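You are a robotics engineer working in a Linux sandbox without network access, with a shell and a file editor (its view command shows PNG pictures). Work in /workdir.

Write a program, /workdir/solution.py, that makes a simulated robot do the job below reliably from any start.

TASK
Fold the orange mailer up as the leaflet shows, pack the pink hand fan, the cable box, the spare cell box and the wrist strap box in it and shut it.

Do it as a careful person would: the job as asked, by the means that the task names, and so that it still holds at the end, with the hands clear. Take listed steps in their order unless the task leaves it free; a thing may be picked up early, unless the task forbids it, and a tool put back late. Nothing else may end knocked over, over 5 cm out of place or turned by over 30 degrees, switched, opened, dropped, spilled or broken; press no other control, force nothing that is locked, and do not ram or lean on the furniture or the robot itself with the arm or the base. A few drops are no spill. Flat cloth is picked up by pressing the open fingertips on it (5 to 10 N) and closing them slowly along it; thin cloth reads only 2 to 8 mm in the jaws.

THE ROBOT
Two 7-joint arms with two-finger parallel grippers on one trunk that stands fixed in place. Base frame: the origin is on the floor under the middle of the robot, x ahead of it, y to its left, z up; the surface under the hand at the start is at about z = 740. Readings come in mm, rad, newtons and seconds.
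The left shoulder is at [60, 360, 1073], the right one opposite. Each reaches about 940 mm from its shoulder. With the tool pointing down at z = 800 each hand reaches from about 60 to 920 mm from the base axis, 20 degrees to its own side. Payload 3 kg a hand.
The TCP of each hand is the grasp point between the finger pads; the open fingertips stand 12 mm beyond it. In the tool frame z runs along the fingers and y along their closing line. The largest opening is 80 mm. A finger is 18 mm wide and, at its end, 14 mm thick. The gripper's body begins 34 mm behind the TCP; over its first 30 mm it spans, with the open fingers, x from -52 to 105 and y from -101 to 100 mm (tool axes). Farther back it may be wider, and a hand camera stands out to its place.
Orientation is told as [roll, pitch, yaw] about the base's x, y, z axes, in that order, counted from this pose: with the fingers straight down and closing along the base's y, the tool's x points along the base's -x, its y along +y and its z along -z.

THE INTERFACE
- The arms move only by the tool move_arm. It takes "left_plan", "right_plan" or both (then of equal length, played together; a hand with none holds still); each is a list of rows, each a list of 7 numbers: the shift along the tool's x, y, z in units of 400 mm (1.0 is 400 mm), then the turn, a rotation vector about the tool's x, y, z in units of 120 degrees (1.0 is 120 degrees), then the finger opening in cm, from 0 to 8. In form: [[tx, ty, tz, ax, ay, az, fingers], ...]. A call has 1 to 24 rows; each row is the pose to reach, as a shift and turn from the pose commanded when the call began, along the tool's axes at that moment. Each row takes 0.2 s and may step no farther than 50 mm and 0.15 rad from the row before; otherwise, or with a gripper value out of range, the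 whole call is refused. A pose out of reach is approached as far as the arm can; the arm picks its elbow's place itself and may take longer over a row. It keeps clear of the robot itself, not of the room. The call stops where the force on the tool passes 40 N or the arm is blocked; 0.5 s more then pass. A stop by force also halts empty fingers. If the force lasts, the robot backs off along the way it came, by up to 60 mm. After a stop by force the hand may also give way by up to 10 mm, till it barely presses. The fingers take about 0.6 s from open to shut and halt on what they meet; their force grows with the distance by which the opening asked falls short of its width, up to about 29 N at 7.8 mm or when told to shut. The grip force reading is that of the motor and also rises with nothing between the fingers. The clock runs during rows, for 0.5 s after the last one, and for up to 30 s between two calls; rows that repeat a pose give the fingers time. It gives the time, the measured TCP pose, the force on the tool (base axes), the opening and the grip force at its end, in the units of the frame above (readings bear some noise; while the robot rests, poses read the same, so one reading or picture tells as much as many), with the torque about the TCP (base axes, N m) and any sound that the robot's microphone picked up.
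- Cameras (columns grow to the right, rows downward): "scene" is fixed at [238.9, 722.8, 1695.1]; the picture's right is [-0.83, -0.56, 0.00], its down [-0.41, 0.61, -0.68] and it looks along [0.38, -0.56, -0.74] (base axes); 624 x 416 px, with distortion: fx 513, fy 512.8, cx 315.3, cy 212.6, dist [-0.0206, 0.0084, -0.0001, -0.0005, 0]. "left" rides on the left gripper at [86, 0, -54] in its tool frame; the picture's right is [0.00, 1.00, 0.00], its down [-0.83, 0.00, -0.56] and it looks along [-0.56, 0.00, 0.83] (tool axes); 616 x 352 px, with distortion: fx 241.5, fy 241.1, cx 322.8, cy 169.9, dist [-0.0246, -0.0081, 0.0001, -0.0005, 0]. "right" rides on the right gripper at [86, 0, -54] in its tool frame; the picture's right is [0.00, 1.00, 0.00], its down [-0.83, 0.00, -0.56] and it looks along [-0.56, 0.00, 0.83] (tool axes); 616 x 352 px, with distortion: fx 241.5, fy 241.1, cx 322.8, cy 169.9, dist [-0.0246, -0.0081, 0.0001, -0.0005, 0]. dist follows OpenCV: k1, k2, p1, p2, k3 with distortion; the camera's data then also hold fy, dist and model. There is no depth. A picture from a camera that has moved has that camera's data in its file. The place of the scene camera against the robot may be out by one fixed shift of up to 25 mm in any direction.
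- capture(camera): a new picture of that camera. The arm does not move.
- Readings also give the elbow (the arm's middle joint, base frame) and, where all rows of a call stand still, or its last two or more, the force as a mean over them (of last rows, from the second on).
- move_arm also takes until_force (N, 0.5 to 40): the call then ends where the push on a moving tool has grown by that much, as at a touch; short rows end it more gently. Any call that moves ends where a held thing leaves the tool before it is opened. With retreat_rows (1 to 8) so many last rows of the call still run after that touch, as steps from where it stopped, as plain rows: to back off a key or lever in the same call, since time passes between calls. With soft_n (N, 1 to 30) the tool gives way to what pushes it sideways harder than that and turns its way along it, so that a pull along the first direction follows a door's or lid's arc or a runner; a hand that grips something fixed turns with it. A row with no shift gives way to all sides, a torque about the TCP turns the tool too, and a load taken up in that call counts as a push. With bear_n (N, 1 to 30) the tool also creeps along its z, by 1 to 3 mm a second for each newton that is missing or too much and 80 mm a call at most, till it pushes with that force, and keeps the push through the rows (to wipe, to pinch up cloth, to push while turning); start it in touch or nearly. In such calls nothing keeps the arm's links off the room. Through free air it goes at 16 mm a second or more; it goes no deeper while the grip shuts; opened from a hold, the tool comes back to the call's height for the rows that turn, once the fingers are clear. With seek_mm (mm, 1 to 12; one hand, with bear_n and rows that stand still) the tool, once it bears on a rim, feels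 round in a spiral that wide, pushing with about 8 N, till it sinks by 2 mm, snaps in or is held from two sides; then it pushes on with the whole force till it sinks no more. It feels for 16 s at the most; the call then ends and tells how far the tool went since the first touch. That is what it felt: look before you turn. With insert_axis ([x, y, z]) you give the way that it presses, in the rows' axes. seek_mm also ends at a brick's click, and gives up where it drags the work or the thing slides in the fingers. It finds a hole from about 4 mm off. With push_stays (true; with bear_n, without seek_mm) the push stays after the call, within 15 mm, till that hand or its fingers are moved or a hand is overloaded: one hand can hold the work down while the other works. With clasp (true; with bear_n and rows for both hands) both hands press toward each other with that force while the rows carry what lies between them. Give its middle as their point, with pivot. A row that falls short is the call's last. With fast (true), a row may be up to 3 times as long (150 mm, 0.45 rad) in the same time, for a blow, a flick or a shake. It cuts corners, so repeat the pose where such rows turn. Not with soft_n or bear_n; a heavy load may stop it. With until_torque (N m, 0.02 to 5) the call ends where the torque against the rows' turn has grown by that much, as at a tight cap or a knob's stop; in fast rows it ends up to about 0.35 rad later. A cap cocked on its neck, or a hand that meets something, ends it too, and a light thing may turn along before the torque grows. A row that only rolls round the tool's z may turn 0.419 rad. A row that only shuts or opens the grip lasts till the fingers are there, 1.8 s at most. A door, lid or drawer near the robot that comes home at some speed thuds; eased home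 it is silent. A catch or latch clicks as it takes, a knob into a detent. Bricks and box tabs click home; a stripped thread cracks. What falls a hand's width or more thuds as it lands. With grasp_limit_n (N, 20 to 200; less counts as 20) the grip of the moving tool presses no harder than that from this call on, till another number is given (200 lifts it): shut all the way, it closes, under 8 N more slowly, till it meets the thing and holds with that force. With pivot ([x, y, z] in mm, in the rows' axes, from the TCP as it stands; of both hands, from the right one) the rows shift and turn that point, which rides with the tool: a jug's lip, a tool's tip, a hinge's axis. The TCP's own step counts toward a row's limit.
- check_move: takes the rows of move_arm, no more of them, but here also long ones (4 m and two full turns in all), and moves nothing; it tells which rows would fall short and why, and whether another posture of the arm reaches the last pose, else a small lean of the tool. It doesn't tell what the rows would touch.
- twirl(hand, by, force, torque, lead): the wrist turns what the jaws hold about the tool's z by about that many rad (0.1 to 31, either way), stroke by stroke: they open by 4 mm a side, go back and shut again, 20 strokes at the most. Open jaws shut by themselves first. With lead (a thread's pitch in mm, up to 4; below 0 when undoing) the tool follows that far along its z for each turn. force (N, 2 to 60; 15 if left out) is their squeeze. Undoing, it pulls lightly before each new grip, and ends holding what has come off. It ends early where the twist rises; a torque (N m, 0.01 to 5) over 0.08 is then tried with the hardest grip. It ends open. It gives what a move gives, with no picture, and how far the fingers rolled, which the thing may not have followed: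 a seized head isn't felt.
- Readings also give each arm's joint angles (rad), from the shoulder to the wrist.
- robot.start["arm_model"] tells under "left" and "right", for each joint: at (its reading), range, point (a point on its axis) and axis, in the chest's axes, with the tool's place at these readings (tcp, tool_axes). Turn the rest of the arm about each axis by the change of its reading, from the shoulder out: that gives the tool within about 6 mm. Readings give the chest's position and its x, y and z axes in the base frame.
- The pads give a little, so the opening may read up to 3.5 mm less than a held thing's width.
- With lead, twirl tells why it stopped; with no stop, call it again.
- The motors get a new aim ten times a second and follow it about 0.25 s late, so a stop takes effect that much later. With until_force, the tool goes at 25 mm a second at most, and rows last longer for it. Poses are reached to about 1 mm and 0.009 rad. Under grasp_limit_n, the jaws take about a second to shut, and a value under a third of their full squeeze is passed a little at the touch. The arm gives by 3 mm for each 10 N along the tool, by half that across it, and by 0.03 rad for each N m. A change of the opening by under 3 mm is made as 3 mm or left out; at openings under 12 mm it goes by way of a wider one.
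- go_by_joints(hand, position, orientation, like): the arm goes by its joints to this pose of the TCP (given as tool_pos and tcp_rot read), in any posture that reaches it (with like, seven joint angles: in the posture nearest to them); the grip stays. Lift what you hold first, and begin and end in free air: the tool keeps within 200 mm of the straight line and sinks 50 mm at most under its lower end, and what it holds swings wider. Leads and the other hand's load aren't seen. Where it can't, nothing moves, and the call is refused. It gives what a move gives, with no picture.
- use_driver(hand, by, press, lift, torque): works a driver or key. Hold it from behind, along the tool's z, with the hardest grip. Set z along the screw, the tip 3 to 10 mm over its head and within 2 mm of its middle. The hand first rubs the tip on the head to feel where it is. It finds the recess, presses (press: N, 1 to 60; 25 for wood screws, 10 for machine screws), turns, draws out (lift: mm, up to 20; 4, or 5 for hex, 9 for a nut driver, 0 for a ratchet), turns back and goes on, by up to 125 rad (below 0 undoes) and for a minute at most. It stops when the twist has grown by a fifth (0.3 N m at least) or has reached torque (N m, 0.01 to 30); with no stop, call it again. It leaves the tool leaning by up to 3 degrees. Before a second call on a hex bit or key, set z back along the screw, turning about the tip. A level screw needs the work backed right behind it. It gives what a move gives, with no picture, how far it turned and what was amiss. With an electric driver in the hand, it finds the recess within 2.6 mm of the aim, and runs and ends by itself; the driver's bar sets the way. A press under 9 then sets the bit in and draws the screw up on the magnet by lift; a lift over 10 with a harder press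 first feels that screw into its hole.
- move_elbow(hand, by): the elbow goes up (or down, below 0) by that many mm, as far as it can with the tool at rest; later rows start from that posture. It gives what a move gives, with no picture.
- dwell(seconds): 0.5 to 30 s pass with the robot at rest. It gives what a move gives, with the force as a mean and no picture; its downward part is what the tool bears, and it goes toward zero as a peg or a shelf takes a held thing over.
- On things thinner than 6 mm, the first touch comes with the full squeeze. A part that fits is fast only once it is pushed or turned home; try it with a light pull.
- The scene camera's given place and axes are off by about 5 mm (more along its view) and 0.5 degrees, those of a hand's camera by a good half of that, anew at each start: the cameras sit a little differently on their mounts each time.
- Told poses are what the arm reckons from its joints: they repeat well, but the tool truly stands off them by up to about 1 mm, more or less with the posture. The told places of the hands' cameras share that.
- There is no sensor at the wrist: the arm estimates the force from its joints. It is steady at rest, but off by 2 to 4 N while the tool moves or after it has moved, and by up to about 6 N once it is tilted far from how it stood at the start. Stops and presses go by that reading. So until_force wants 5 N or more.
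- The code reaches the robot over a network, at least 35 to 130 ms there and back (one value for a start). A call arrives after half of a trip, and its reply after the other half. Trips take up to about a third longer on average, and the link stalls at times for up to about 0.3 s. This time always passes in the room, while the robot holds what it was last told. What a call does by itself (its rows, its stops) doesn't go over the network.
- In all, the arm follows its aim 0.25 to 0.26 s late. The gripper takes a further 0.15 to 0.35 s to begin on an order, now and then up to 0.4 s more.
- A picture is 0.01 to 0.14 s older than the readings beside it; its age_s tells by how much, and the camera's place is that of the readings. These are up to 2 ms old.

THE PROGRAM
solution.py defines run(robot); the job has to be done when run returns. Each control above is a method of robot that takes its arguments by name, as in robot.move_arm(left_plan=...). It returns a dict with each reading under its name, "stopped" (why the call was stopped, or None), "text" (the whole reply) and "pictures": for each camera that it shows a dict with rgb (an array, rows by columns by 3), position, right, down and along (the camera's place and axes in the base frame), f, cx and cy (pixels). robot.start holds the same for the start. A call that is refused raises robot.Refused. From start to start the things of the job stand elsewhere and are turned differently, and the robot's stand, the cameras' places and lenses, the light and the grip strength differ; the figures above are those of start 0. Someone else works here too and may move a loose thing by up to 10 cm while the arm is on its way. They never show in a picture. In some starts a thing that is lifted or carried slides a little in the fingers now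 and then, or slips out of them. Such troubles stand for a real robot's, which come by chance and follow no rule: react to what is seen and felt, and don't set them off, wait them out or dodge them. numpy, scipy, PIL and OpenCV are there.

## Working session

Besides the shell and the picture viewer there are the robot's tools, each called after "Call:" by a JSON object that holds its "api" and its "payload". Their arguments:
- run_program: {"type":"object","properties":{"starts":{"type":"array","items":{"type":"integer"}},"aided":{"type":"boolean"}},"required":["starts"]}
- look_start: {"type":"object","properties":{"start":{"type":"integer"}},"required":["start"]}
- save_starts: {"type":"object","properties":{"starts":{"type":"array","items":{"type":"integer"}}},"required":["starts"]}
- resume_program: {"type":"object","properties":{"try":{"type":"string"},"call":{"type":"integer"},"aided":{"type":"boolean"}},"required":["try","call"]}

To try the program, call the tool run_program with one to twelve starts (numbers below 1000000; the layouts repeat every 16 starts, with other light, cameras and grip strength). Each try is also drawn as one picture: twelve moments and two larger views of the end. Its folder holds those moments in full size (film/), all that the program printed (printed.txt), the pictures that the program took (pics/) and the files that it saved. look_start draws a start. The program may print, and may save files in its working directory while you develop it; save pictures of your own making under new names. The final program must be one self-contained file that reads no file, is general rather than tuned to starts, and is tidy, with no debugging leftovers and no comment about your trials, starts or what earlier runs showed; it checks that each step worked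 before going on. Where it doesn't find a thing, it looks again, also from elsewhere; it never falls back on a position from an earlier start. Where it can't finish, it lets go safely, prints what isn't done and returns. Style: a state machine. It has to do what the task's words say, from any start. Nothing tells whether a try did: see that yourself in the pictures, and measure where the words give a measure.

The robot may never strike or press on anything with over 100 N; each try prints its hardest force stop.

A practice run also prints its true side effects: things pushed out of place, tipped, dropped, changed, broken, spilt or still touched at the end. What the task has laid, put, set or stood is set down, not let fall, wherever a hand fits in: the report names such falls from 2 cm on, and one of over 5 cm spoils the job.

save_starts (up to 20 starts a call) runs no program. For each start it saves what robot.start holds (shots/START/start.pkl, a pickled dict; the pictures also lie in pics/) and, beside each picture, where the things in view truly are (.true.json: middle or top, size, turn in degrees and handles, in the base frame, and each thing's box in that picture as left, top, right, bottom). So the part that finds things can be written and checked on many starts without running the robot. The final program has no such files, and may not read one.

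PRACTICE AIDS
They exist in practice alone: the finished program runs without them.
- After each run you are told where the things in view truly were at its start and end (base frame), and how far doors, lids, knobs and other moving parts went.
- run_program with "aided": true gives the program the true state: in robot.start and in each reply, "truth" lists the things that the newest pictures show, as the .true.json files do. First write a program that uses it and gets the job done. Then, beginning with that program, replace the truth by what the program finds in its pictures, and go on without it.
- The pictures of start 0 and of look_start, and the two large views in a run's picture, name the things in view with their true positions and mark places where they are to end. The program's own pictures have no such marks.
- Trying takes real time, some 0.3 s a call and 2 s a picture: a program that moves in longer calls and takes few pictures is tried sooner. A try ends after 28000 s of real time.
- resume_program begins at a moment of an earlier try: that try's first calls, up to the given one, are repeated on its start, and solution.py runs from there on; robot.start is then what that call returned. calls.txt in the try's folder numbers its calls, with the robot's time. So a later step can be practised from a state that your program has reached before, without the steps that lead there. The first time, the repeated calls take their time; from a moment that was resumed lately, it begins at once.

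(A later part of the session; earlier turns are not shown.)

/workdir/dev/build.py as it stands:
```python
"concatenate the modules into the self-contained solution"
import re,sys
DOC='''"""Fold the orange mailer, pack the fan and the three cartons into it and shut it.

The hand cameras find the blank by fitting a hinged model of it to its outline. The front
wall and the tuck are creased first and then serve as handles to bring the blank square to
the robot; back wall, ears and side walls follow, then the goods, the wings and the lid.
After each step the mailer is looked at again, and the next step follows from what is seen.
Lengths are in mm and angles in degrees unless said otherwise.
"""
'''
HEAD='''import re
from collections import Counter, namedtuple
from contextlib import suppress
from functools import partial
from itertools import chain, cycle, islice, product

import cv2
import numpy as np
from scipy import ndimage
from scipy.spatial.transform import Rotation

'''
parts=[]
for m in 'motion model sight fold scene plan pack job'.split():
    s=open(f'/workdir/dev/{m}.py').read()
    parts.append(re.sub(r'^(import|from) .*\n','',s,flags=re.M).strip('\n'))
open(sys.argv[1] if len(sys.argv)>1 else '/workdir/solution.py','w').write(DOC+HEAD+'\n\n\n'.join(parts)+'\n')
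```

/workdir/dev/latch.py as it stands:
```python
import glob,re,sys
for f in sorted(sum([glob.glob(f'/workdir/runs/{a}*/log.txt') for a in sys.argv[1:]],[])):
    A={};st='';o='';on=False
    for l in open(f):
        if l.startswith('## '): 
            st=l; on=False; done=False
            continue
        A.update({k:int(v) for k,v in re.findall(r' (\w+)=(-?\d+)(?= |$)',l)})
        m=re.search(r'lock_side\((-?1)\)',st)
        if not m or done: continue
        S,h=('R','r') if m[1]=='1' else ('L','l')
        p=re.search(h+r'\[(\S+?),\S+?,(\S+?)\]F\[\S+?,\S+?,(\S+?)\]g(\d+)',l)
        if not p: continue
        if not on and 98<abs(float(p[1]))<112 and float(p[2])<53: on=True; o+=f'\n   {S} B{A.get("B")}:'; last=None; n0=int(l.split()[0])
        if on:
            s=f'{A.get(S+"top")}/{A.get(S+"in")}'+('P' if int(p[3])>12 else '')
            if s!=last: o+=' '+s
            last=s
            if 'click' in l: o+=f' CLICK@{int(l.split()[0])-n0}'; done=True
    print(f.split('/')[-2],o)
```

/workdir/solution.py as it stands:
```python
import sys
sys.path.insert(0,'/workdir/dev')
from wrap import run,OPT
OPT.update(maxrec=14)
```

Call:
{"api": "run_program", "payload": {"starts": [110,111,112,113,114,115,116,117,118,119], "aided": true}}

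```text
start 110: the program ran to its end; ended at 1065 s after 575 calls; force stops 0; side effects: none; picture: runs/079_start110/film.png
truly, at the start (base frame, mm): orange mailer middle [415.0, -29.0, 741.0], turned -78.0 degrees; pink hand fan middle [422.0, 288.0, 765.0], turned -11.0 degrees; orange mailer inside top [418.0, -28.0, 743.0], turned -78.0 degrees; cable box middle [707.0, -285.0, 750.0], turned -163.0 degrees; spare cell box middle [678.0, -427.0, 752.0], turned -146.0 degrees; wrist strap box middle [438.0, -384.0, 749.0], turned 53.0 degrees; orange mailer right inner wall middle [464.0, -256.0, 741.0], turned to 0.0 degrees (shut 90.0, open 0.0); orange mailer right wall top middle [456.0, -216.0, 741.0], turned to 0.0 degrees (shut 90.0, open 0.0); orange mailer right front ear middle [342.0, -189.0, 741.0], turned to -0.0 degrees (shut 90.0, open 0.0); orange mailer right outer wall middle [447.0, -176.0, 741.0], turned to -0.0 degrees (shut 90.0, open 0.0); orange mailer right back ear middle [548.0, -144.0, 741.0], turned to 0.0 degrees (shut 90.0, open 0.0); orange mailer left lid wing middle [594.0, 144.0, 741.0], turned to 0.0 degrees (shut 90.0, open 0.0); orange mailer tuck flap middle [720.0, 38.0, 741.0], turned to -0.0 degrees (shut 90.0, open 0.0); orange mailer lid middle [621.0, 16.0, 741.0], turned to -0.0 degrees (shut 90.0, open 0.0); orange mailer left back ear middle [487.0, 132.0, 741.0], turned to 0.0 degrees (shut 90.0, open 0.0); orange mailer front wall middle [311.0, -51.0, 741.0], turned to 0.0 degrees (shut 90.0, open 0.0)
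truly, at the end (base frame, mm): orange mailer right wall top middle [468.0, -143.0, 817.0], turned to 89.7 degrees (shut 90.0, open 0.0); orange mailer left wall top middle [475.0, 77.0, 816.0], turned to 92.0 degrees (shut 90.0, open 0.0); orange mailer right outer wall middle [468.0, -146.0, 779.0], turned to 89.6 degrees (shut 90.0, open 0.0); orange mailer left outer wall middle [475.0, 81.0, 779.0], turned to 89.7 degrees (shut 90.0, open 0.0); orange mailer left lid wing middle [475.0, 70.0, 786.0], turned to 89.2 degrees (shut 90.0, open 0.0); orange mailer right inner wall middle [469.0, -139.0, 780.0], turned to 89.8 degrees (shut 90.0, open 0.0); orange mailer left inner wall middle [475.0, 74.0, 779.0], turned to 87.5 degrees (shut 90.0, open 0.0); orange mailer lid middle [472.0, -33.0, 814.0], turned to 91.2 degrees (shut 90.0, open 0.0); mailer leaflet middle [814.0, 376.0, 873.0], turned -92.0 degrees; orange mailer front wall middle [402.0, -31.0, 779.0], turned to 89.3 degrees (shut 90.0, open 0.0); blue cell middle [613.0, 626.0, 776.0], turned -93.0 degrees
truly, parts that move: orange mailer right inner wall turns from 90 (shut) to 0 (open) degrees: 0 at the start, 0 to 108.6 on the way, 89.8 at the end; orange mailer right wall top turns from 90 (shut) to 0 (open) degrees: 0 at the start, 0 to 90.7 on the way, 89.7 at the end; orange mailer right front ear turns from 90 (shut) to 0 (open) degrees: -0 at the start, -22.2 to 147.8 on the way, 89.6 at the end; orange mailer right outer wall turns from 90 (shut) to 0 (open) degrees: -0 at the start, -0 to 90.3 on the way, 89.6 at the end; orange mailer right back ear turns from 90 (shut) to 0 (open) degrees: 0 at the start, -23.2 to 142.3 on the way, 89.6 at the end; orange mailer left lid wing turns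 from 90 (shut) to 0 (open) degrees: 0 at the start, 0 to 145.4 on the way, 89.2 at the end; orange mailer tuck flap turns from 90 (shut) to 0 (open) degrees: -0 at the start, -44.5 to 123.1 on the way, 88.5 at the end; orange mailer lid turns from 90 (shut) to 0 (open) degrees: -0 at the start, -1.8 to 91.2 on the way, 91.2 at the end
FAIL pack(wrist strap box) stopped in row 22 (right hand): the held thing left the tool; the comm

start 111: the program ran to its end; ended at 984 s after 516 calls; force stops 1, the hardest at 40 N; side effects: none; picture: runs/079_start111/film.png
truly, at the start (base frame, mm): orange mailer middle [503.0, -149.0, 741.0], turned -69.0 degrees; pink hand fan middle [370.0, 307.0, 765.0], turned 25.0 degrees; orange mailer inside top [507.0, -148.0, 743.0], turned -69.0 degrees; cable box middle [518.0, -533.0, 750.0], turned 19.0 degrees; spare cell box middle [410.0, -436.0, 752.0], turned -143.0 degrees; wrist strap box middle [590.0, -476.0, 749.0], turned -78.0 degrees; orange mailer right front ear middle [454.0, -318.0, 741.0], turned to -0.0 degrees (shut 90.0, open 0.0); orange mailer left outer wall middle [451.0, -8.0, 741.0], turned to 0.0 degrees (shut 90.0, open 0.0); orange mailer left wall top middle [436.0, 30.0, 741.0], turned to 0.0 degrees (shut 90.0, open 0.0); orange mailer left back ear middle [553.0, 20.0, 741.0], turned to 0.0 degrees (shut 90.0, open 0.0); orange mailer right wall top middle [571.0, -329.0, 741.0], turned to 0.0 degrees (shut 90.0, open 0.0); orange mailer right inner wall middle [585.0, -367.0, 741.0], turned to 0.0 degrees (shut 90.0, open 0.0); orange mailer right outer wall middle [556.0, -291.0, 741.0], turned to 0.0 degrees (shut 90.0, open 0.0); orange mailer left inner wall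 middle [422.0, 68.0, 741.0], turned to 0.0 degrees (shut 90.0, open 0.0); orange mailer left front ear middle [355.0, -54.0, 741.0], turned to -0.0 degrees (shut 90.0, open 0.0); orange mailer front wall middle [404.0, -186.0, 741.0], turned to 0.0 degrees (shut 90.0, open 0.0)
truly, at the end (base frame, mm): orange mailer right wall top middle [448.0, -161.0, 817.0], turned to 88.4 degrees (shut 90.0, open 0.0); orange mailer left wall top middle [448.0, 59.0, 816.0], turned to 93.2 degrees (shut 90.0, open 0.0); orange mailer right outer wall middle [448.0, -165.0, 779.0], turned to 89.6 degrees (shut 90.0, open 0.0); orange mailer left outer wall middle [448.0, 62.0, 779.0], turned to 89.7 degrees (shut 90.0, open 0.0); orange mailer left lid wing middle [449.0, 51.0, 786.0], turned to 89.2 degrees (shut 90.0, open 0.0); orange mailer left inner wall middle [448.0, 55.0, 779.0], turned to 86.2 degrees (shut 90.0, open 0.0); mailer leaflet middle [754.0, 359.0, 873.0], turned -89.0 degrees; orange mailer lid middle [449.0, -51.0, 814.0], turned to 91.1 degrees (shut 90.0, open 0.0); orange mailer front wall middle [379.0, -51.0, 779.0], turned to 89.3 degrees (shut 90.0, open 0.0); blue cell middle [563.0, 576.0, 776.0], turned -93.0 degrees; orange bush middle [420.0, 576.0, 748.0], turned -91.0 degrees; thumb nut middle [353.0, 575.0, 750.0], turned -85.0 degrees
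truly, parts that move: orange mailer right front ear turns from 90 (shut) to 0 (open) degrees: -0 at the start, -19.1 to 147.4 on the way, 89.6 at the end; orange mailer left outer wall turns from 90 (shut) to 0 (open) degrees: 0 at the start, 0 to 90.3 on the way, 89.7 at the end; orange mailer left wall top turns from 90 (shut) to 0 (open) degrees: 0 at the start, 0 to 98.6 on the way, 93.2 at the end; orange mailer left back ear turns from 90 (shut) to 0 (open) degrees: 0 at the start, -22.5 to 143 on the way, 89.6 at the end; orange mailer right wall top turns from 90 (shut) to 0 (open) degrees: 0 at the start, 0 to 89.8 on the way, 88.4 at the end; orange mailer right inner wall turns from 90 (shut) to 0 (open) degrees: 0 at the start, 0 to 120.2 on the way, 91 at the end; orange mailer right outer wall turns from 90 (shut) to 0 (open) degrees: 0 at the start, 0 to 90.3 on the way, 89.6 at the end; orange mailer left inner wall turns from 90 (shut) to 0 (open) degrees: 0 at the start, 0 to 103.6 on the way, 86.2 at the end

start 112: the program ran to its end; ended at 1069 s after 584 calls; force stops 4, the hardest at 56 N; side effects: none; picture: runs/079_start112/film.png
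truly, at the start (base frame, mm): orange mailer middle [472.0, -23.0, 741.0], turned -72.0 degrees; pink hand fan middle [521.0, 294.0, 765.0], turned -18.0 degrees; orange mailer inside top [476.0, -22.0, 743.0], turned -72.0 degrees; cable box middle [686.0, -324.0, 750.0], turned 23.0 degrees; spare cell box middle [523.0, -380.0, 752.0], turned 20.0 degrees; wrist strap box middle [377.0, -296.0, 749.0], turned 16.0 degrees; orange mailer left outer wall middle [425.0, 120.0, 741.0], turned to 0.0 degrees (shut 90.0, open 0.0); orange mailer left back ear middle [527.0, 144.0, 741.0], turned to 0.0 degrees (shut 90.0, open 0.0); orange mailer left wall top middle [412.0, 159.0, 741.0], turned to 0.0 degrees (shut 90.0, open 0.0); orange mailer back wall middle [574.0, 10.0, 741.0], turned to -0.0 degrees (shut 90.0, open 0.0); orange mailer left inner wall middle [399.0, 197.0, 741.0], turned to 0.0 degrees (shut 90.0, open 0.0); orange mailer left front ear middle [328.0, 77.0, 741.0], turned to -0.0 degrees (shut 90.0, open 0.0); orange mailer front wall middle [371.0, -57.0, 741.0], turned to 0.0 degrees (shut 90.0, open 0.0); orange mailer left lid wing middle [632.0, 168.0, 741.0], turned to 0.0 degrees (shut 90.0, open 0.0); orange mailer right inner wall middle [546.0, -244.0, 741.0], turned to 0.0 degrees (shut 90.0, open 0.0); orange mailer lid middle [673.0, 44.0, 741.0], turned to -0.0 degrees (shut 90.0, open 0.0)
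truly, at the end (base frame, mm): orange mailer right wall top middle [506.0, -81.0, 817.0], turned to 80.5 degrees (shut 90.0, open 0.0); orange mailer left wall top middle [498.0, 139.0, 816.0], turned to 90.8 degrees (shut 90.0, open 0.0); orange mailer right outer wall middle [507.0, -84.0, 779.0], turned to 89.7 degrees (shut 90.0, open 0.0); orange mailer left outer wall middle [498.0, 143.0, 779.0], turned to 89.6 degrees (shut 90.0, open 0.0); orange mailer right inner wall middle [506.0, -77.0, 781.0], turned to 98.8 degrees (shut 90.0, open 0.0); orange mailer left lid wing middle [499.0, 131.0, 786.0], turned to 89.2 degrees (shut 90.0, open 0.0); orange mailer left inner wall middle [498.0, 135.0, 779.0], turned to 88.7 degrees (shut 90.0, open 0.0); orange mailer lid middle [503.0, 29.0, 814.0], turned to 91.0 degrees (shut 90.0, open 0.0); orange mailer front wall middle [433.0, 26.0, 779.0], turned to 89.3 degrees (shut 90.0, open 0.0); orange bush middle [520.0, 626.0, 748.0], turned -91.0 degrees; thumb nut middle [453.0, 625.0, 750.0], turned -85.0 degrees; blue cell middle [663.0, 626.0, 776.0], turned -93.0 degrees; mailer leaflet middle [906.0, 418.0, 873.0], turned -96.0 degrees
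truly, parts that move: orange mailer left outer wall turns from 90 (shut) to 0 (open) degrees: 0 at the start, -0.2 to 90.3 on the way, 89.6 at the end; orange mailer left back ear turns from 90 (shut) to 0 (open) degrees: 0 at the start, -21.4 to 141.7 on the way, 89.6 at the end; orange mailer left wall top turns from 90 (shut) to 0 (open) degrees: 0 at the start, 0 to 99.5 on the way, 90.8 at the end; orange mailer back wall turns from 90 (shut) to 0 (open) degrees: -0 at the start, -0 to 145.3 on the way, 91 at the end; orange mailer left inner wall turns from 90 (shut) to 0 (open) degrees: 0 at the start, 0 to 107.2 on the way, 88.7 at the end; orange mailer left front ear turns from 90 (shut) to 0 (open) degrees: -0 at the start, -22.4 to 146.5 on the way, 89.6 at the end; orange mailer front wall turns from 90 (shut) to 0 (open) degrees: 0 at the start, 0 to 144.7 on the way, 89.3 at the end; orange mailer left lid wing turns from 90 (shut) to 0 (open) degrees: 0 at the start, 0 to 143.9 on the way, 89.2 at the end
FAIL lock_side(1) stopped in row 1 (left hand): the force on the tool passed its limit a
FAIL lock_side(1) stopped in row 1 (left hand): the force on the tool passed its limit a

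start 113: the program ran to its end; ended at 979 s after 533 calls; force stops 1, the hardest at 58 N; side effects: none; picture: runs/079_start113/film.png
truly, at the start (base frame, mm): orange mailer middle [543.0, -7.0, 741.0], turned -87.0 degrees; pink hand fan middle [473.0, 368.0, 765.0], turned 31.0 degrees; orange mailer inside top [547.0, -7.0, 743.0], turned -87.0 degrees; cable box middle [439.0, -328.0, 750.0], turned -8.0 degrees; spare cell box middle [602.0, -362.0, 752.0], turned 18.0 degrees; wrist strap box middle [810.0, -205.0, 749.0], turned 50.0 degrees; orange mailer left outer wall middle [534.0, 144.0, 741.0], turned to 0.0 degrees (shut 90.0, open 0.0); orange mailer left back ear middle [639.0, 140.0, 741.0], turned to 0.0 degrees (shut 90.0, open 0.0); orange mailer left wall top middle [531.0, 184.0, 741.0], turned to 0.0 degrees (shut 90.0, open 0.0); orange mailer back wall middle [649.0, -1.0, 741.0], turned to -0.0 degrees (shut 90.0, open 0.0); orange mailer left inner wall middle [529.0, 225.0, 741.0], turned to 0.0 degrees (shut 90.0, open 0.0); orange mailer left front ear middle [429.0, 128.0, 741.0], turned to -0.0 degrees (shut 90.0, open 0.0); orange mailer right inner wall middle [557.0, -239.0, 741.0], turned to 0.0 degrees (shut 90.0, open 0.0); orange mailer right wall top middle [555.0, -199.0, 741.0], turned to 0.0 degrees (shut 90.0, open 0.0); orange mailer left lid wing middle [747.0, 136.0, 741.0], turned to 0.0 degrees (shut 90.0, open 0.0); orange mailer front wall middle [437.0, -14.0, 741.0], turned to 0.0 degrees (shut 90.0, open 0.0)
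truly, at the end (base frame, mm): orange mailer right wall top middle [501.0, -76.0, 817.0], turned to 83.5 degrees (shut 90.0, open 0.0); orange mailer left wall top middle [492.0, 144.0, 816.0], turned to 90.4 degrees (shut 90.0, open 0.0); orange mailer right outer wall middle [502.0, -79.0, 779.0], turned to 89.7 degrees (shut 90.0, open 0.0); orange mailer left outer wall middle [492.0, 148.0, 779.0], turned to 89.6 degrees (shut 90.0, open 0.0); orange mailer right inner wall middle [501.0, -72.0, 780.0], turned to 95.9 degrees (shut 90.0, open 0.0); orange mailer left inner wall middle [492.0, 140.0, 779.0], turned to 89.0 degrees (shut 90.0, open 0.0); orange mailer lid middle [497.0, 34.0, 814.0], turned to 91.0 degrees (shut 90.0, open 0.0); orange mailer front wall middle [427.0, 31.0, 779.0], turned to 89.3 degrees (shut 90.0, open 0.0); orange bush middle [520.0, 626.0, 748.0], turned -91.0 degrees; blue cell middle [663.0, 626.0, 776.0], turned -93.0 degrees; mailer leaflet middle [884.0, 412.0, 873.0], turned -86.0 degrees; speed knob middle [593.0, 696.0, 751.0], turned -96.0 degrees
truly, parts that move: orange mailer left outer wall turns from 90 (shut) to 0 (open) degrees: 0 at the start, 0 to 90.3 on the way, 89.6 at the end; orange mailer left back ear turns from 90 (shut) to 0 (open) degrees: 0 at the start, -22.1 to 141 on the way, 89.6 at the end; orange mailer left wall top turns from 90 (shut) to 0 (open) degrees: 0 at the start, 0 to 99.4 on the way, 90.4 at the end; orange mailer back wall turns from 90 (shut) to 0 (open) degrees: -0 at the start, -0 to 145.6 on the way, 91 at the end; orange mailer left inner wall turns from 90 (shut) to 0 (open) degrees: 0 at the start, 0 to 102.4 on the way, 89 at the end; orange mailer left front ear turns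 from 90 (shut) to 0 (open) degrees: -0 at the start, -22.2 to 145.5 on the way, 89.6 at the end; orange mailer right inner wall turns from 90 (shut) to 0 (open) degrees: 0 at the start, 0 to 119.8 on the way, 95.9 at the end; orange mailer right wall top turns from 90 (shut) to 0 (open) degrees: 0 at the start, 0 to 84.7 on the way, 83.5 at the end
FAIL lock_side(1) stopped in row 1 (left hand): the force on the tool passed its limit a

start 114: the program ran to its end; ended at 1108 s after 599 calls; force stops 3, the hardest at 41 N; side effects: none; picture: runs/079_start114/film.png
truly, at the start (base frame, mm): orange mailer middle [527.0, -2.0, 741.0], turned -83.0 degrees; pink hand fan middle [553.0, 291.0, 765.0], turned 5.0 degrees; orange mailer inside top [531.0, -2.0, 743.0], turned -83.0 degrees; cable box middle [605.0, -385.0, 750.0], turned 115.0 degrees; spare cell box middle [510.0, -324.0, 752.0], turned -164.0 degrees; wrist strap box middle [711.0, -302.0, 749.0], turned 172.0 degrees; orange mailer left outer wall middle [509.0, 148.0, 741.0], turned to 0.0 degrees (shut 90.0, open 0.0); orange mailer left wall top middle [504.0, 188.0, 741.0], turned to 0.0 degrees (shut 90.0, open 0.0); orange mailer left back ear middle [614.0, 151.0, 741.0], turned to 0.0 degrees (shut 90.0, open 0.0); orange mailer left front ear middle [405.0, 125.0, 741.0], turned to -0.0 degrees (shut 90.0, open 0.0); orange mailer left inner wall middle [499.0, 228.0, 741.0], turned to 0.0 degrees (shut 90.0, open 0.0); orange mailer back wall middle [633.0, 11.0, 741.0], turned to -0.0 degrees (shut 90.0, open 0.0); orange mailer front wall middle [422.0, -16.0, 741.0], turned to 0.0 degrees (shut 90.0, open 0.0); orange mailer left lid wing middle [722.0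, 154.0, 741.0], turned to 0.0 degrees (shut 90.0, open 0.0); orange mailer right inner wall middle [556.0, -233.0, 741.0], turned to 0.0 degrees (shut 90.0, open 0.0); orange mailer lid middle [737.0, 24.0, 741.0], turned to 0.0 degrees (shut 90.0, open 0.0)
truly, at the end (base frame, mm): orange mailer left wall top middle [511.0, 138.0, 817.0], turned to 89.9 degrees (shut 90.0, open 0.0); orange mailer right wall top middle [510.0, -83.0, 817.0], turned to 81.8 degrees (shut 90.0, open 0.0); orange mailer left outer wall middle [512.0, 141.0, 779.0], turned to 89.6 degrees (shut 90.0, open 0.0); orange mailer right outer wall middle [510.0, -86.0, 779.0], turned to 89.7 degrees (shut 90.0, open 0.0); orange mailer left lid wing middle [512.0, 130.0, 786.0], turned to 89.2 degrees (shut 90.0, open 0.0); orange mailer left inner wall middle [511.0, 134.0, 780.0], turned to 89.6 degrees (shut 90.0, open 0.0); orange mailer right inner wall middle [510.0, -79.0, 780.0], turned to 97.6 degrees (shut 90.0, open 0.0); orange mailer lid middle [511.0, 27.0, 814.0], turned to 91.2 degrees (shut 90.0, open 0.0); orange mailer front wall middle [441.0, 28.0, 779.0], turned to 89.3 degrees (shut 90.0, open 0.0); thumb nut middle [503.0, 625.0, 750.0], turned -85.0 degrees; orange bush middle [570.0, 626.0, 748.0], turned -91.0 degrees; blue cell middle [713.0, 626.0, 776.0], turned -93.0 degrees; mailer leaflet middle [908.0, 425.0, 873.0], turned -86.0 degrees
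truly, parts that move: orange mailer left outer wall turns from 90 (shut) to 0 (open) degrees: 0 at the start, 0 to 90.3 on the way, 89.6 at the end; orange mailer left wall top turns from 90 (shut) to 0 (open) degrees: 0 at the start, -0.1 to 99.5 on the way, 89.9 at the end; orange mailer left back ear turns from 90 (shut) to 0 (open) degrees: 0 at the start, -21.6 to 140.5 on the way, 89.6 at the end; orange mailer left front ear turns from 90 (shut) to 0 (open) degrees: -0 at the start, -21.8 to 147.3 on the way, 89.6 at the end; orange mailer left inner wall turns from 90 (shut) to 0 (open) degrees: 0 at the start, -0.1 to 109.3 on the way, 89.6 at the end; orange mailer back wall turns from 90 (shut) to 0 (open) degrees: -0 at the start, -0.3 to 145.4 on the way, 90.8 at the end; orange mailer front wall turns from 90 (shut) to 0 (open) degrees: 0 at the start, 0 to 144.5 on the way, 89.3 at the end; orange mailer left lid wing turns from 90 (shut) to 0 (open) degrees: 0 at the start, 0 to 144.5 on the way, 89.2 at the end
FAIL raise_flap(front) stopped in row 5 (left hand): the force on the tool passed its limit a
FAIL lock_side(1) stopped in row 1 (left hand): the force on the tool passed its limit a
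FAIL lock_side(1) stopped in row 1 (left hand): the force on the tool passed its limit a

start 115: the program ran to its end; ended at 1042 s after 555 calls; force stops 1, the hardest at 40 N; side effects: none; picture: runs/079_start115/film.png
truly, at the start (base frame, mm): orange mailer middle [529.0, -70.0, 741.0], turned -80.0 degrees; pink hand fan middle [519.0, 318.0, 765.0], turned 23.0 degrees; orange mailer inside top [533.0, -69.0, 743.0], turned -80.0 degrees; cable box middle [405.0, -319.0, 750.0], turned 150.0 degrees; spare cell box middle [495.0, -412.0, 752.0], turned -121.0 degrees; wrist strap box middle [686.0, -330.0, 749.0], turned -100.0 degrees; orange mailer right front ear middle [451.0, -228.0, 741.0], turned to -0.0 degrees (shut 90.0, open 0.0); orange mailer left back ear middle [608.0, 88.0, 741.0], turned to 0.0 degrees (shut 90.0, open 0.0); orange mailer right wall top middle [564.0, -258.0, 741.0], turned to 0.0 degrees (shut 90.0, open 0.0); orange mailer right inner wall middle [571.0, -298.0, 741.0], turned to 0.0 degrees (shut 90.0, open 0.0); orange mailer right outer wall middle [557.0, -218.0, 741.0], turned to -0.0 degrees (shut 90.0, open 0.0); orange mailer left wall top middle [495.0, 119.0, 741.0], turned to 0.0 degrees (shut 90.0, open 0.0); orange mailer left inner wall middle [488.0, 159.0, 741.0], turned to 0.0 degrees (shut 90.0, open 0.0); orange mailer left outer wall middle [502.0, 79.0, 741.0], turned to 0.0 degrees (shut 90.0, open 0.0); orange mailer left lid wing middle [715.0, 97.0, 741.0], turned to 0.0 degrees (shut 90.0, open 0.0); orange mailer front wall middle [425.0, -89.0, 741.0], turned to 0.0 degrees (shut 90.0, open 0.0)
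truly, at the end (base frame, mm): orange mailer right wall top middle [482.0, -127.0, 817.0], turned to 84.4 degrees (shut 90.0, open 0.0); orange mailer left wall top middle [477.0, 93.0, 817.0], turned to 89.0 degrees (shut 90.0, open 0.0); orange mailer right outer wall middle [482.0, -131.0, 779.0], turned to 89.7 degrees (shut 90.0, open 0.0); orange mailer left outer wall middle [477.0, 96.0, 779.0], turned to 89.6 degrees (shut 90.0, open 0.0); orange mailer right inner wall middle [482.0, -124.0, 780.0], turned to 95.0 degrees (shut 90.0, open 0.0); orange mailer left inner wall middle [477.0, 89.0, 780.0], turned to 90.5 degrees (shut 90.0, open 0.0); orange mailer lid middle [480.0, -17.0, 814.0], turned to 91.1 degrees (shut 90.0, open 0.0); mailer leaflet middle [829.0, 387.0, 873.0], turned -92.0 degrees; blue cell middle [613.0, 576.0, 776.0], turned -93.0 degrees; orange mailer tuck flap middle [414.0, -19.0, 778.0], turned to 88.5 degrees (shut 90.0, open 0.0); orange mailer front wall middle [410.0, -19.0, 779.0], turned to 89.3 degrees (shut 90.0, open 0.0)
truly, parts that move: orange mailer right front ear turns from 90 (shut) to 0 (open) degrees: -0 at the start, -22.1 to 147.3 on the way, 89.6 at the end; orange mailer left back ear turns from 90 (shut) to 0 (open) degrees: 0 at the start, -22.7 to 140.3 on the way, 89.6 at the end; orange mailer right wall top turns from 90 (shut) to 0 (open) degrees: 0 at the start, 0 to 84.7 on the way, 84.4 at the end; orange mailer right inner wall turns from 90 (shut) to 0 (open) degrees: 0 at the start, 0 to 111 on the way, 95 at the end; orange mailer right outer wall turns from 90 (shut) to 0 (open) degrees: -0 at the start, -0 to 90.3 on the way, 89.7 at the end; orange mailer left wall top turns from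 90 (shut) to 0 (open) degrees: 0 at the start, 0 to 99.3 on the way, 89 at the end; orange mailer left inner wall turns from 90 (shut) to 0 (open) degrees: 0 at the start, 0 to 109.8 on the way, 90.5 at the end; orange mailer left outer wall turns from 90 (shut) to 0 (open) degrees: 0 at the start, -0.9 to 90.3 on the way, 89.6 at the end
FAIL check it found no way there; nothing moved

start 116: the program ran to its end; ended at 1242 s after 659 calls; force stops 4, the hardest at 52 N; side effects: none; picture: runs/079_start116/film.png
truly, at the start (base frame, mm): orange mailer middle [568.0, -195.0, 741.0], turned 26.0 degrees; pink hand fan middle [511.0, 243.0, 765.0], turned -5.0 degrees; orange mailer inside top [566.0, -192.0, 743.0], turned 26.0 degrees; cable box middle [355.0, -462.0, 750.0], turned -136.0 degrees; spare cell box middle [483.0, -420.0, 752.0], turned 161.0 degrees; wrist strap box middle [550.0, -507.0, 749.0], turned -84.0 degrees; orange mailer left front ear middle [486.0, -351.0, 741.0], turned to -0.0 degrees (shut 90.0, open 0.0); orange mailer right lid wing middle [593.0, 53.0, 741.0], turned to 0.0 degrees (shut 90.0, open 0.0); orange mailer right back ear middle [649.0, -39.0, 741.0], turned to 0.0 degrees (shut 90.0, open 0.0); orange mailer left inner wall middle [359.0, -296.0, 741.0], turned to 0.0 degrees (shut 90.0, open 0.0); orange mailer right outer wall middle [704.0, -130.0, 741.0], turned to 0.0 degrees (shut 90.0, open 0.0); orange mailer left wall top middle [395.0, -279.0, 741.0], turned to 0.0 degrees (shut 90.0, open 0.0); orange mailer lid middle [476.0, -5.0, 741.0], turned to 0.0 degrees (shut 90.0, open 0.0); orange mailer right wall top middle [741.0, -112.0, 741.0], turned to 0.0 degrees (shut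 90.0, open 0.0); orange mailer back wall middle [521.0, -99.0, 741.0], turned to -0.0 degrees (shut 90.0, open 0.0); orange mailer right inner wall middle [777.0, -94.0, 741.0], turned to 0.0 degrees (shut 90.0, open 0.0)
truly, at the end (base frame, mm): orange mailer left wall top middle [441.0, 48.0, 816.0], turned to 92.2 degrees (shut 90.0, open 0.0); orange mailer right wall top middle [440.0, -172.0, 817.0], turned to 88.0 degrees (shut 90.0, open 0.0); orange mailer left outer wall middle [441.0, 51.0, 779.0], turned to 89.7 degrees (shut 90.0, open 0.0); orange mailer right outer wall middle [440.0, -176.0, 779.0], turned to 89.6 degrees (shut 90.0, open 0.0); orange mailer left lid wing middle [442.0, 40.0, 786.0], turned to 89.2 degrees (shut 90.0, open 0.0); orange mailer right inner wall middle [440.0, -169.0, 780.0], turned to 91.5 degrees (shut 90.0, open 0.0); orange mailer left inner wall middle [441.0, 44.0, 779.0], turned to 87.2 degrees (shut 90.0, open 0.0); mailer leaflet middle [778.0, 336.0, 873.0], turned -100.0 degrees; orange mailer lid middle [441.0, -62.0, 814.0], turned to 91.3 degrees (shut 90.0, open 0.0); orange mailer tuck flap middle [375.0, -62.0, 778.0], turned to 88.3 degrees (shut 90.0, open 0.0); orange mailer front wall middle [371.0, -62.0, 779.0], turned to 89.3 degrees (shut 90.0, open 0.0); blue cell middle [563.0, 576.0, 776.0], turned -93.0 degrees
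truly, parts that move: orange mailer left front ear turns from 90 (shut) to 0 (open) degrees: -0 at the start, -24.1 to 145.1 on the way, 89.6 at the end; orange mailer right lid wing turns from 90 (shut) to 0 (open) degrees: 0 at the start, 0 to 144.2 on the way, 89.2 at the end; orange mailer right back ear turns from 90 (shut) to 0 (open) degrees: 0 at the start, -21 to 141.5 on the way, 89.6 at the end; orange mailer left inner wall turns from 90 (shut) to 0 (open) degrees: 0 at the start, 0 to 105 on the way, 87.2 at the end; orange mailer right outer wall turns from 90 (shut) to 0 (open) degrees: 0 at the start, 0 to 90.3 on the way, 89.6 at the end; orange mailer left wall top turns from 90 (shut) to 0 (open) degrees: 0 at the start, 0 to 99.1 on the way, 92.2 at the end; orange mailer lid turns from 90 (shut) to 0 (open) degrees: 0 at the start, -2 to 91.3 on the way, 91.3 at the end; orange mailer right wall top turns from 90 (shut) to 0 (open) degrees: 0 at the start, -0.1 to 89.3 on the way, 88 at the end
FAIL raise_flap(front) stopped in row 7 (left hand): the force on the tool passed its limit a
FAIL raise_flap(front) stopped in row 2 (left hand): the force on the tool passed its limit a
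FAIL raise_flap(front) stopped in row 2 (left hand): the force on the tool passed its limit a
FAIL lock_side(1) stopped in row 1 (left hand): the force on the tool passed its limit a
FAIL pack(spare cell box) stopped in row 4 (right hand): the held thing left the tool; the comma

start 117: the program ran to its end; ended at 978 s after 523 calls; force stops 0; side effects: none; picture: runs/079_start117/film.png
truly, at the start (base frame, mm): orange mailer middle [456.0, -127.0, 741.0], turned -53.0 degrees; pink hand fan middle [479.0, 262.0, 765.0], turned -13.0 degrees; orange mailer inside top [460.0, -124.0, 743.0], turned -53.0 degrees; cable box middle [478.0, -395.0, 750.0], turned 32.0 degrees; spare cell box middle [384.0, -424.0, 752.0], turned 145.0 degrees; wrist strap box middle [610.0, -498.0, 749.0], turned -165.0 degrees; orange mailer right front ear middle [457.0, -303.0, 741.0], turned to -0.0 degrees (shut 90.0, open 0.0); orange mailer front wall middle [371.0, -190.0, 741.0], turned to 0.0 degrees (shut 90.0, open 0.0); orange mailer right outer wall middle [547.0, -248.0, 741.0], turned to -0.0 degrees (shut 90.0, open 0.0); orange mailer right wall top middle [571.0, -280.0, 741.0], turned to 0.0 degrees (shut 90.0, open 0.0); orange mailer lid middle [626.0, 0.0, 741.0], turned to -0.0 degrees (shut 90.0, open 0.0); orange mailer right inner wall middle [595.0, -313.0, 741.0], turned to 0.0 degrees (shut 90.0, open 0.0); orange mailer left lid wing middle [549.0, 105.0, 741.0], turned to 0.0 degrees (shut 90.0, open 0.0); orange mailer back wall middle [542.0, -63.0, 741.0], turned to -0.0 degrees (shut 90.0, open 0.0); orange mailer left back ear middle [456.0, 50.0, 741.0], turned to 0.0 degrees (shut 90.0, open 0.0); orange mailer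 tuck flap middle [707.0, 60.0, 741.0], turned to -0.0 degrees (shut 90.0, open 0.0)
truly, at the end (base frame, mm): orange mailer right wall top middle [501.0, -139.0, 817.0], turned to 88.7 degrees (shut 90.0, open 0.0); orange mailer left wall top middle [498.0, 81.0, 817.0], turned to 89.9 degrees (shut 90.0, open 0.0); orange mailer right outer wall middle [501.0, -142.0, 779.0], turned to 89.6 degrees (shut 90.0, open 0.0); orange mailer left outer wall middle [498.0, 85.0, 779.0], turned to 89.6 degrees (shut 90.0, open 0.0); orange mailer left lid wing middle [499.0, 73.0, 786.0], turned to 89.2 degrees (shut 90.0, open 0.0); orange mailer right inner wall middle [501.0, -135.0, 780.0], turned to 90.7 degrees (shut 90.0, open 0.0); orange mailer left inner wall middle [498.0, 77.0, 780.0], turned to 89.5 degrees (shut 90.0, open 0.0); mailer leaflet middle [809.0, 394.0, 873.0], turned -87.0 degrees; orange mailer lid middle [500.0, -29.0, 814.0], turned to 91.4 degrees (shut 90.0, open 0.0); orange mailer tuck flap middle [433.0, -30.0, 778.0], turned to 88.2 degrees (shut 90.0, open 0.0); orange mailer front wall middle [430.0, -30.0, 779.0], turned to 89.4 degrees (shut 90.0, open 0.0); blue cell middle [613.0, 576.0, 776.0], turned -93.0 degrees
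truly, parts that move: orange mailer right front ear turns from 90 (shut) to 0 (open) degrees: -0 at the start, -21.9 to 145.8 on the way, 89.6 at the end; orange mailer front wall turns from 90 (shut) to 0 (open) degrees: 0 at the start, 0 to 144.5 on the way, 89.4 at the end; orange mailer right outer wall turns from 90 (shut) to 0 (open) degrees: -0 at the start, -0 to 90.3 on the way, 89.6 at the end; orange mailer right wall top turns from 90 (shut) to 0 (open) degrees: 0 at the start, 0 to 89.2 on the way, 88.7 at the end; orange mailer lid turns from 90 (shut) to 0 (open) degrees: -0 at the start, -1.5 to 91.4 on the way, 91.4 at the end; orange mailer right inner wall turns from 90 (shut) to 0 (open) degrees: 0 at the start, 0 to 110.7 on the way, 90.7 at the end; orange mailer left lid wing turns from 90 (shut) to 0 (open) degrees: 0 at the start, 0 to 144.2 on the way, 89.2 at the end; orange mailer back wall turns from 90 (shut) to 0 (open) degrees: -0 at the start, -0 to 145.2 on the way, 90.6 at the end

start 118: the program ran to its end; ended at 932 s after 509 calls; force stops 0; side effects: none; picture: runs/079_start118/film.png
truly, at the start (base frame, mm): orange mailer middle [535.0, -44.0, 741.0], turned -117.0 degrees; pink hand fan middle [511.0, 290.0, 765.0], turned -20.0 degrees; orange mailer inside top [539.0, -46.0, 743.0], turned -117.0 degrees; cable box middle [484.0, -512.0, 750.0], turned 135.0 degrees; spare cell box middle [584.0, -453.0, 752.0], turned 48.0 degrees; wrist strap box middle [388.0, -394.0, 749.0], turned -59.0 degrees; orange mailer front wall middle [440.0, 4.0, 741.0], turned to 0.0 degrees (shut 90.0, open 0.0); orange mailer left outer wall middle [603.0, 91.0, 741.0], turned to 0.0 degrees (shut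 90.0, open 0.0); orange mailer left front ear middle [505.0, 130.0, 741.0], turned to -0.0 degrees (shut 90.0, open 0.0); orange mailer back wall middle [630.0, -92.0, 741.0], turned to -0.0 degrees (shut 90.0, open 0.0); orange mailer left wall top middle [622.0, 127.0, 741.0], turned to 0.0 degrees (shut 90.0, open 0.0); orange mailer left back ear middle [693.0, 35.0, 741.0], turned to 0.0 degrees (shut 90.0, open 0.0); orange mailer right outer wall middle [467.0, -179.0, 741.0], turned to -0.0 degrees (shut 90.0, open 0.0); orange mailer right inner wall middle [430.0, -251.0, 741.0], turned to 0.0 degrees (shut 90.0, open 0.0); orange mailer right front ear middle [377.0, -122.0, 741.0], turned to -0.0 degrees (shut 90.0, open 0.0); orange mailer left inner wall middle [640.0, 163.0, 741.0], turned to 0.0 degrees (shut 90.0, open 0.0)
truly, at the end (base frame, mm): orange mailer right wall top middle [502.0, -108.0, 817.0], turned to 87.2 degrees (shut 90.0, open 0.0); orange mailer left wall top middle [497.0, 112.0, 816.0], turned to 93.2 degrees (shut 90.0, open 0.0); orange mailer right outer wall middle [502.0, -111.0, 779.0], turned to 89.6 degrees (shut 90.0, open 0.0); orange mailer left outer wall middle [497.0, 116.0, 779.0], turned to 89.7 degrees (shut 90.0, open 0.0); orange mailer left lid wing middle [498.0, 105.0, 786.0], turned to 89.2 degrees (shut 90.0, open 0.0); orange mailer right inner wall middle [502.0, -104.0, 780.0], turned to 92.2 degrees (shut 90.0, open 0.0); orange mailer left inner wall middle [497.0, 109.0, 779.0], turned to 86.3 degrees (shut 90.0, open 0.0); orange mailer lid middle [500.0, 2.0, 814.0], turned to 91.1 degrees (shut 90.0, open 0.0); thumb nut middle [453.0, 575.0, 750.0], turned -85.0 degrees; blue cell middle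 [663.0, 576.0, 776.0], turned -93.0 degrees; orange mailer front wall middle [430.0, 1.0, 779.0], turned to 89.3 degrees (shut 90.0, open 0.0); mailer leaflet middle [880.0, 382.0, 873.0], turned -79.0 degrees; thumb nut middle [455.0, 647.0, 750.0], turned -92.0 degrees
truly, parts that move: orange mailer front wall turns from 90 (shut) to 0 (open) degrees: 0 at the start, 0 to 145 on the way, 89.3 at the end; orange mailer left outer wall turns from 90 (shut) to 0 (open) degrees: 0 at the start, -1.5 to 90.3 on the way, 89.7 at the end; orange mailer left front ear turns from 90 (shut) to 0 (open) degrees: -0 at the start, -23.1 to 145.8 on the way, 89.6 at the end; orange mailer back wall turns from 90 (shut) to 0 (open) degrees: -0 at the start, -0 to 146.1 on the way, 90.8 at the end; orange mailer left wall top turns from 90 (shut) to 0 (open) degrees: 0 at the start, 0 to 98.2 on the way, 93.2 at the end; orange mailer left back ear turns from 90 (shut) to 0 (open) degrees: 0 at the start, -23.6 to 140.1 on the way, 89.6 at the end; orange mailer right outer wall turns from 90 (shut) to 0 (open) degrees: -0 at the start, -0 to 90.3 on the way, 89.6 at the end; orange mailer right inner wall turns from 90 (shut) to 0 (open) degrees: 0 at the start, 0 to 110.4 on the way, 92.2 at the end

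start 119: the program ran to its end; ended at 961 s after 499 calls; force stops 0; side effects: none; picture: runs/079_start119/film.png
truly, at the start (base frame, mm): orange mailer middle [437.0, -15.0, 741.0], turned -116.0 degrees; pink hand fan middle [506.0, 347.0, 765.0], turned 24.0 degrees; orange mailer inside top [440.0, -17.0, 743.0], turned -116.0 degrees; cable box middle [532.0, -436.0, 750.0], turned 131.0 degrees; spare cell box middle [432.0, -381.0, 752.0], turned -42.0 degrees; wrist strap box middle [533.0, -353.0, 749.0], turned -120.0 degrees; orange mailer left outer wall middle [504.0, 120.0, 741.0], turned to 0.0 degrees (shut 90.0, open 0.0); orange mailer left back ear middle [594.0, 65.0, 741.0], turned to 0.0 degrees (shut 90.0, open 0.0); orange mailer left wall top middle [522.0, 157.0, 741.0], turned to 0.0 degrees (shut 90.0, open 0.0); orange mailer back wall middle [532.0, -62.0, 741.0], turned to -0.0 degrees (shut 90.0, open 0.0); orange mailer left front ear middle [405.0, 158.0, 741.0], turned to -0.0 degrees (shut 90.0, open 0.0); orange mailer front wall middle [341.0, 32.0, 741.0], turned to 0.0 degrees (shut 90.0, open 0.0); orange mailer left inner wall middle [540.0, 193.0, 741.0], turned to 0.0 degrees (shut 90.0, open 0.0); orange mailer right lid wing middle [569.0, -226.0, 741.0], turned to 0.0 degrees (shut 90.0, open 0.0); orange mailer left lid wing middle [685.0, 8.0, 741.0], turned to 0.0 degrees (shut 90.0, open 0.0); orange mailer lid middle [626.0, -109.0, 741.0], turned to -0.0 degrees (shut 90.0, open 0.0)
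truly, at the end (base frame, mm): orange mailer left wall top middle [447.0, 106.0, 816.0], turned to 94.5 degrees (shut 90.0, open 0.0); orange mailer right wall top middle [443.0, -114.0, 817.0], turned to 88.4 degrees (shut 90.0, open 0.0); orange mailer left outer wall middle [447.0, 110.0, 779.0], turned to 89.7 degrees (shut 90.0, open 0.0); orange mailer left lid wing middle [447.0, 98.0, 786.0], turned to 89.2 degrees (shut 90.0, open 0.0); orange mailer right outer wall middle [443.0, -117.0, 779.0], turned to 89.6 degrees (shut 90.0, open 0.0); orange mailer left inner wall middle [446.0, 102.0, 779.0], turned to 84.9 degrees (shut 90.0, open 0.0); orange mailer right inner wall middle [443.0, -110.0, 780.0], turned to 91.1 degrees (shut 90.0, open 0.0); mailer leaflet middle [734.0, 422.0, 873.0], turned -87.0 degrees; orange mailer lid middle [445.0, -4.0, 814.0], turned to 91.1 degrees (shut 90.0, open 0.0); orange mailer back wall middle [513.0, -5.0, 779.0], turned to 90.8 degrees (shut 90.0, open 0.0); orange mailer front wall middle [375.0, -3.0, 779.0], turned to 89.3 degrees (shut 90.0, open 0.0); blue cell middle [563.0, 626.0, 776.0], turned -93.0 degrees
truly, parts that move: orange mailer left outer wall turns from 90 (shut) to 0 (open) degrees: 0 at the start, 0 to 90.3 on the way, 89.7 at the end; orange mailer left back ear turns from 90 (shut) to 0 (open) degrees: 0 at the start, -20.7 to 139.8 on the way, 89.6 at the end; orange mailer left wall top turns from 90 (shut) to 0 (open) degrees: 0 at the start, 0 to 99.5 on the way, 94.5 at the end; orange mailer back wall turns from 90 (shut) to 0 (open) degrees: -0 at the start, -0 to 145 on the way, 90.8 at the end; orange mailer left front ear turns from 90 (shut) to 0 (open) degrees: -0 at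 the start, -21.4 to 146.7 on the way, 89.6 at the end; orange mailer front wall turns from 90 (shut) to 0 (open) degrees: 0 at the start, 0 to 144.3 on the way, 89.3 at the end; orange mailer left inner wall turns from 90 (shut) to 0 (open) degrees: 0 at the start, 0 to 109.8 on the way, 84.9 at the end; orange mailer right lid wing turns from 90 (shut) to 0 (open) degrees: 0 at the start, 0 to 143.3 on the way, 89.2 at the end
```

```bash
cd /workdir; python dev/build.py old/sol_079.py; for r in 112 113 114 116; do echo == $r; grep -B5 "FAIL lock" runs/079_start$r/log.txt | sed 's/the force on the tool passed its limit//; s/(the readings.*//' | cut -c1-170; done; grep -B4 -A3 "FAIL check" runs/079_start115/log.txt | cut -c1-170; python dev/latch.py 079 | grep -v " L B"
```

```text
== 112
214  r[101.4,-3.7,50.6]F[-1,0,-1]g28 M[500,10,741]-89t0 B=82 Rbe=89 Rin=98 Rtop=58 !stopped in row 15 (right hand): the held thing left the tool; the commanded pose is no
215  l[-87.6,-69.3,46.4]F[-1,3,30]g3 r[100.7,-3.2,50.3]F[1,-2,2]g28  lsw18
216  r[105.5,-2.9,49.3]F[0,-2,4]g18 Rin=108
217  l[-86.8,-69.3,46.3]F[-1,2,2]g3 M[500,11,741]-89t0 Rtop=59 lsw18 !stopped in row 1 (right hand): the held thing left the tool; the commanded pose is now the measured 
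218  l[-88.5,-69.9,43.4]F[-2,1,3]g6 r[105.6,-2.8,48.2]F[-1,0,0]g18 M[500,10,741]-89t0 B=83 F=88 lsw18 !stopped in row 1 (left hand):  at 54 N 
## FAIL lock_side(1): stopped in row 1 (left hand):  at 54 N 
--
245  r[101.5,-2.7,50.7]F[-2,-1,0]g29 Rin=106 Rtop=49 !stopped in row 19 (right hand): the held thing left the tool; the commanded pose is now the measured one
246  l[-85.9,-69.9,46.0]F[3,2,29]g3 r[101.3,-1.5,50.2]F[-1,-2,1]g29  lsw19
247  r[105.7,-1.1,49.0]F[-2,-2,2]g19 Rin=114 Rtop=52
248  l[-85.7,-69.9,45.9]F[-1,1,0]g3 B=82 Rin=117 Rtop=51 lsw19 !stopped in row 1 (right hand): the held thing left the tool; the commanded pose is now the measured one
249  l[-88.1,-70.4,43.4]F[0,1,2]g6 r[105.4,-1.3,48.6]F[1,0,-2]g18 M[499,19,741]-89t0 F=88 lsw19 !stopped in row 1 (left hand):  at 40 N 
## FAIL lock_side(1): stopped in row 1 (left hand):  at 40 N 
== 113
211  r[101.5,-0.8,50.4]F[1,1,0]g27 M[497,21,741]-89t0 B=82 Rbe=90 Rin=98 Rtop=59 !stopped in row 15 (right hand): the held thing left the tool; the commanded pose is now 
212  l[-87.6,-68.9,46.1]F[-1,2,30]g3 r[101.0,-3.2,50.3]F[1,0,3]g27 M[498,21,741]-88t0  lsw17
213  r[105.6,-2.9,49.2]F[1,-2,5]g18 Rin=107 Rtop=60
214  l[-86.7,-68.3,45.9]F[0,2,1]g6 M[497,22,741]-88t0 F=88 lsw17 !stopped in row 1 (right hand): the held thing left the tool; the commanded pose is now the measured one
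215  l[-85.7,-69.2,44.1]F[1,1,0]g6 r[106.7,0.2,48.3]F[0,0,0]g18 M[497,22,741]-89t0  lsw17 !stopped in row 1 (left hand):  at 58 N 
## FAIL lock_side(1): stopped in row 1 (left hand):  at 58 N 
== 114
234  r[101.7,-1.0,50.3]F[0,1,-1]g28 M[505,19,741]-90t0 B=82 Rbe=90 Rin=98 Rtop=58 !stopped in row 15 (right hand): the held thing left the tool; the commanded pose is now
235  l[-85.5,-70.4,45.9]F[-1,2,30]g3 r[101.7,-1.1,50.4]F[0,2,-1]g28  lsw18
236  r[106.3,-1.2,49.5]F[-1,0,2]g18 Rin=108 Rout=90
237  l[-85.3,-70.4,45.8]F[0,3,1]g6 F=89 Rtop=60 lsw18 !stopped in row 1 (right hand): the held thing left the tool; the commanded pose is now the measured one
238  l[-86.1,-71.0,44.0]F[-1,2,1]g6 r[106.7,-1.3,48.3]F[-2,-1,-1]g18 B=83 lsw18 !stopped in row 1 (left hand):  at 40 N 
## FAIL lock_side(1): stopped in row 1 (left hand):  at 40 N 
--
263  r[91.8,-3.4,98.9]F[2,0,-2]g80 Rbe=90 Rfe=90 Rout=90
264  r[101.7,-2.3,51.2]F[0,-1,2]g28 M[507,24,741]-90t0 Rbe=90 Rin=105 Rtop=49
265  r[105.9,-2.0,50.2]F[1,-2,4]g20 Rin=113 Rtop=52
266  l[-86.6,-70.2,46.1]F[0,3,1]g6 M[507,23,741]-90t0 B=83 F=88 Rin=116 lsw18 !stopped in row 1 (right hand): the held thing left the tool; the commanded pose is now the 
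267  l[-88.7,-70.8,43.8]F[0,2,2]g6 r[105.5,-1.7,48.5]F[-1,0,-1]g18 M[507,22,741]-90t0  lsw18 !stopped in row 1 (left hand):  at 41 N 
## FAIL lock_side(1): stopped in row 1 (left hand):  at 41 N 
== 116
283  r[102.1,-3.4,49.6]F[-1,-1,1]g28 B=82 Rbe=89 Rin=96 !stopped in row 15 (right hand): the held thing left the tool; the commanded pose is now the measured one
284  l[-86.1,-69.5,46.0]F[-1,3,29]g3 r[102.0,-2.7,49.9]F[-1,-3,2]g28  lsw18
285  r[106.5,-2.7,49.1]F[-3,-2,6]g18 Rin=107
286  l[-86.3,-69.6,45.9]F[1,2,0]g12.5 Rtop=61 lsw18 !stopped in row 1 (right hand): the held thing left the tool; the commanded pose is now the measured one
287  l[-86.6,-69.9,43.6]F[1,1,1]g6 r[106.7,-2.9,48.3]F[0,-2,1]g18 F=88 lsw18 !stopped in row 1 (left hand):  at 52 N 
## FAIL lock_side(1): stopped in row 1 (left hand):  at 52 N 
375  r[15.5,-49.1,152.3]F[-1,0,0]g80  rJ3=2.26
377  r[269.5,-47.0,212.1]F[1,0,0]g80  rJ3=2.14 rsw25
378  l[-304.9,-84.5,270.9]F[-1,-2,2]g80 r[300.7,-94.2,271.7]F[1,-1,1]g80  rJ3=2.21 rsw47
381  l[-302.9,24.9,272.4]F[0,-2,1]g80 r[302.4,16.4,271.3]F[-1,-2,1]g80  rJ3=1.93 rsw38
## FAIL check: it found no way there; nothing moved
## 381 recover t=711
382  l[-303.4,25.8,271.4]F[0,-2,2]g80 
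383  l[-315.1,26.5,324.8]F[0,-2,0]g80 
079_start110 
   R B83: 70/86 72/97 72/109 72/109P 81/99P CLICK@7
079_start111 
   R B81: 55/100 55/110 55/112 56/112 59/120 60/119P 69/111P 69/111 69/111P 80/100P CLICK@14
079_start112 
   R B82: 58/98 58/108 59/108
   R B81: 49/106 52/114 51/117
   R B80: 53/121 53/118 58/121 60/120P 62/118 64/116P 71/109P 71/109 68/112 72/108P 81/99P CLICK@15
079_start113 
   R B82: 59/98 60/107
   R B82: 52/104 54/112 56/112 60/120 60/120P 69/111P 69/111 70/111P 80/100P CLICK@14
079_start114 
   R B82: 58/98 58/108 60/108
   R B82: 49/105 52/113 52/116
   R B82: 47/107 48/109 52/115 55/113 59/120 59/120P 61/118P 61/118 64/116P 72/108P 72/108 64/116 69/111P 80/100P CLICK@19
079_start115 
   R B83: 71/84 72/97 69/111 76/104P 83/97P CLICK@8
079_start116 
   R B82: 60/96 60/107 61/107
   R B81: 52/104 54/112 60/120 60/120P 72/108P 77/103 80/100P CLICK@12
079_start117 
   R B83: 73/83 75/94 69/111 73/107P 82/98P CLICK@7
079_start118 
   R B83: 70/85 72/98 70/110 70/110P 80/100P CLICK@7
079_start119 
   R B82: 58/97 58/99 58/109 61/118 61/118P 67/113P 68/112 68/112P 80/100P CLICK@14Traceback (most recent call last):
  File "/workdir/dev/build.py", line 28, in <module>
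    open(sys.argv[1] if len(sys.argv)>1 else '/workdir/solution.py','w').write(DOC+HEAD+'\n\n\n'.join(parts)+'\n')
    ~~~~^^^^^^^^^^^^^^^^^^^^^^^^^^^^^^^^^^^^^^^^^^^^^^^^^^^^^^^^^^^^^^^^
FileNotFoundError: [Errno 2] No such file or directory: 'old/sol_079.py'
```

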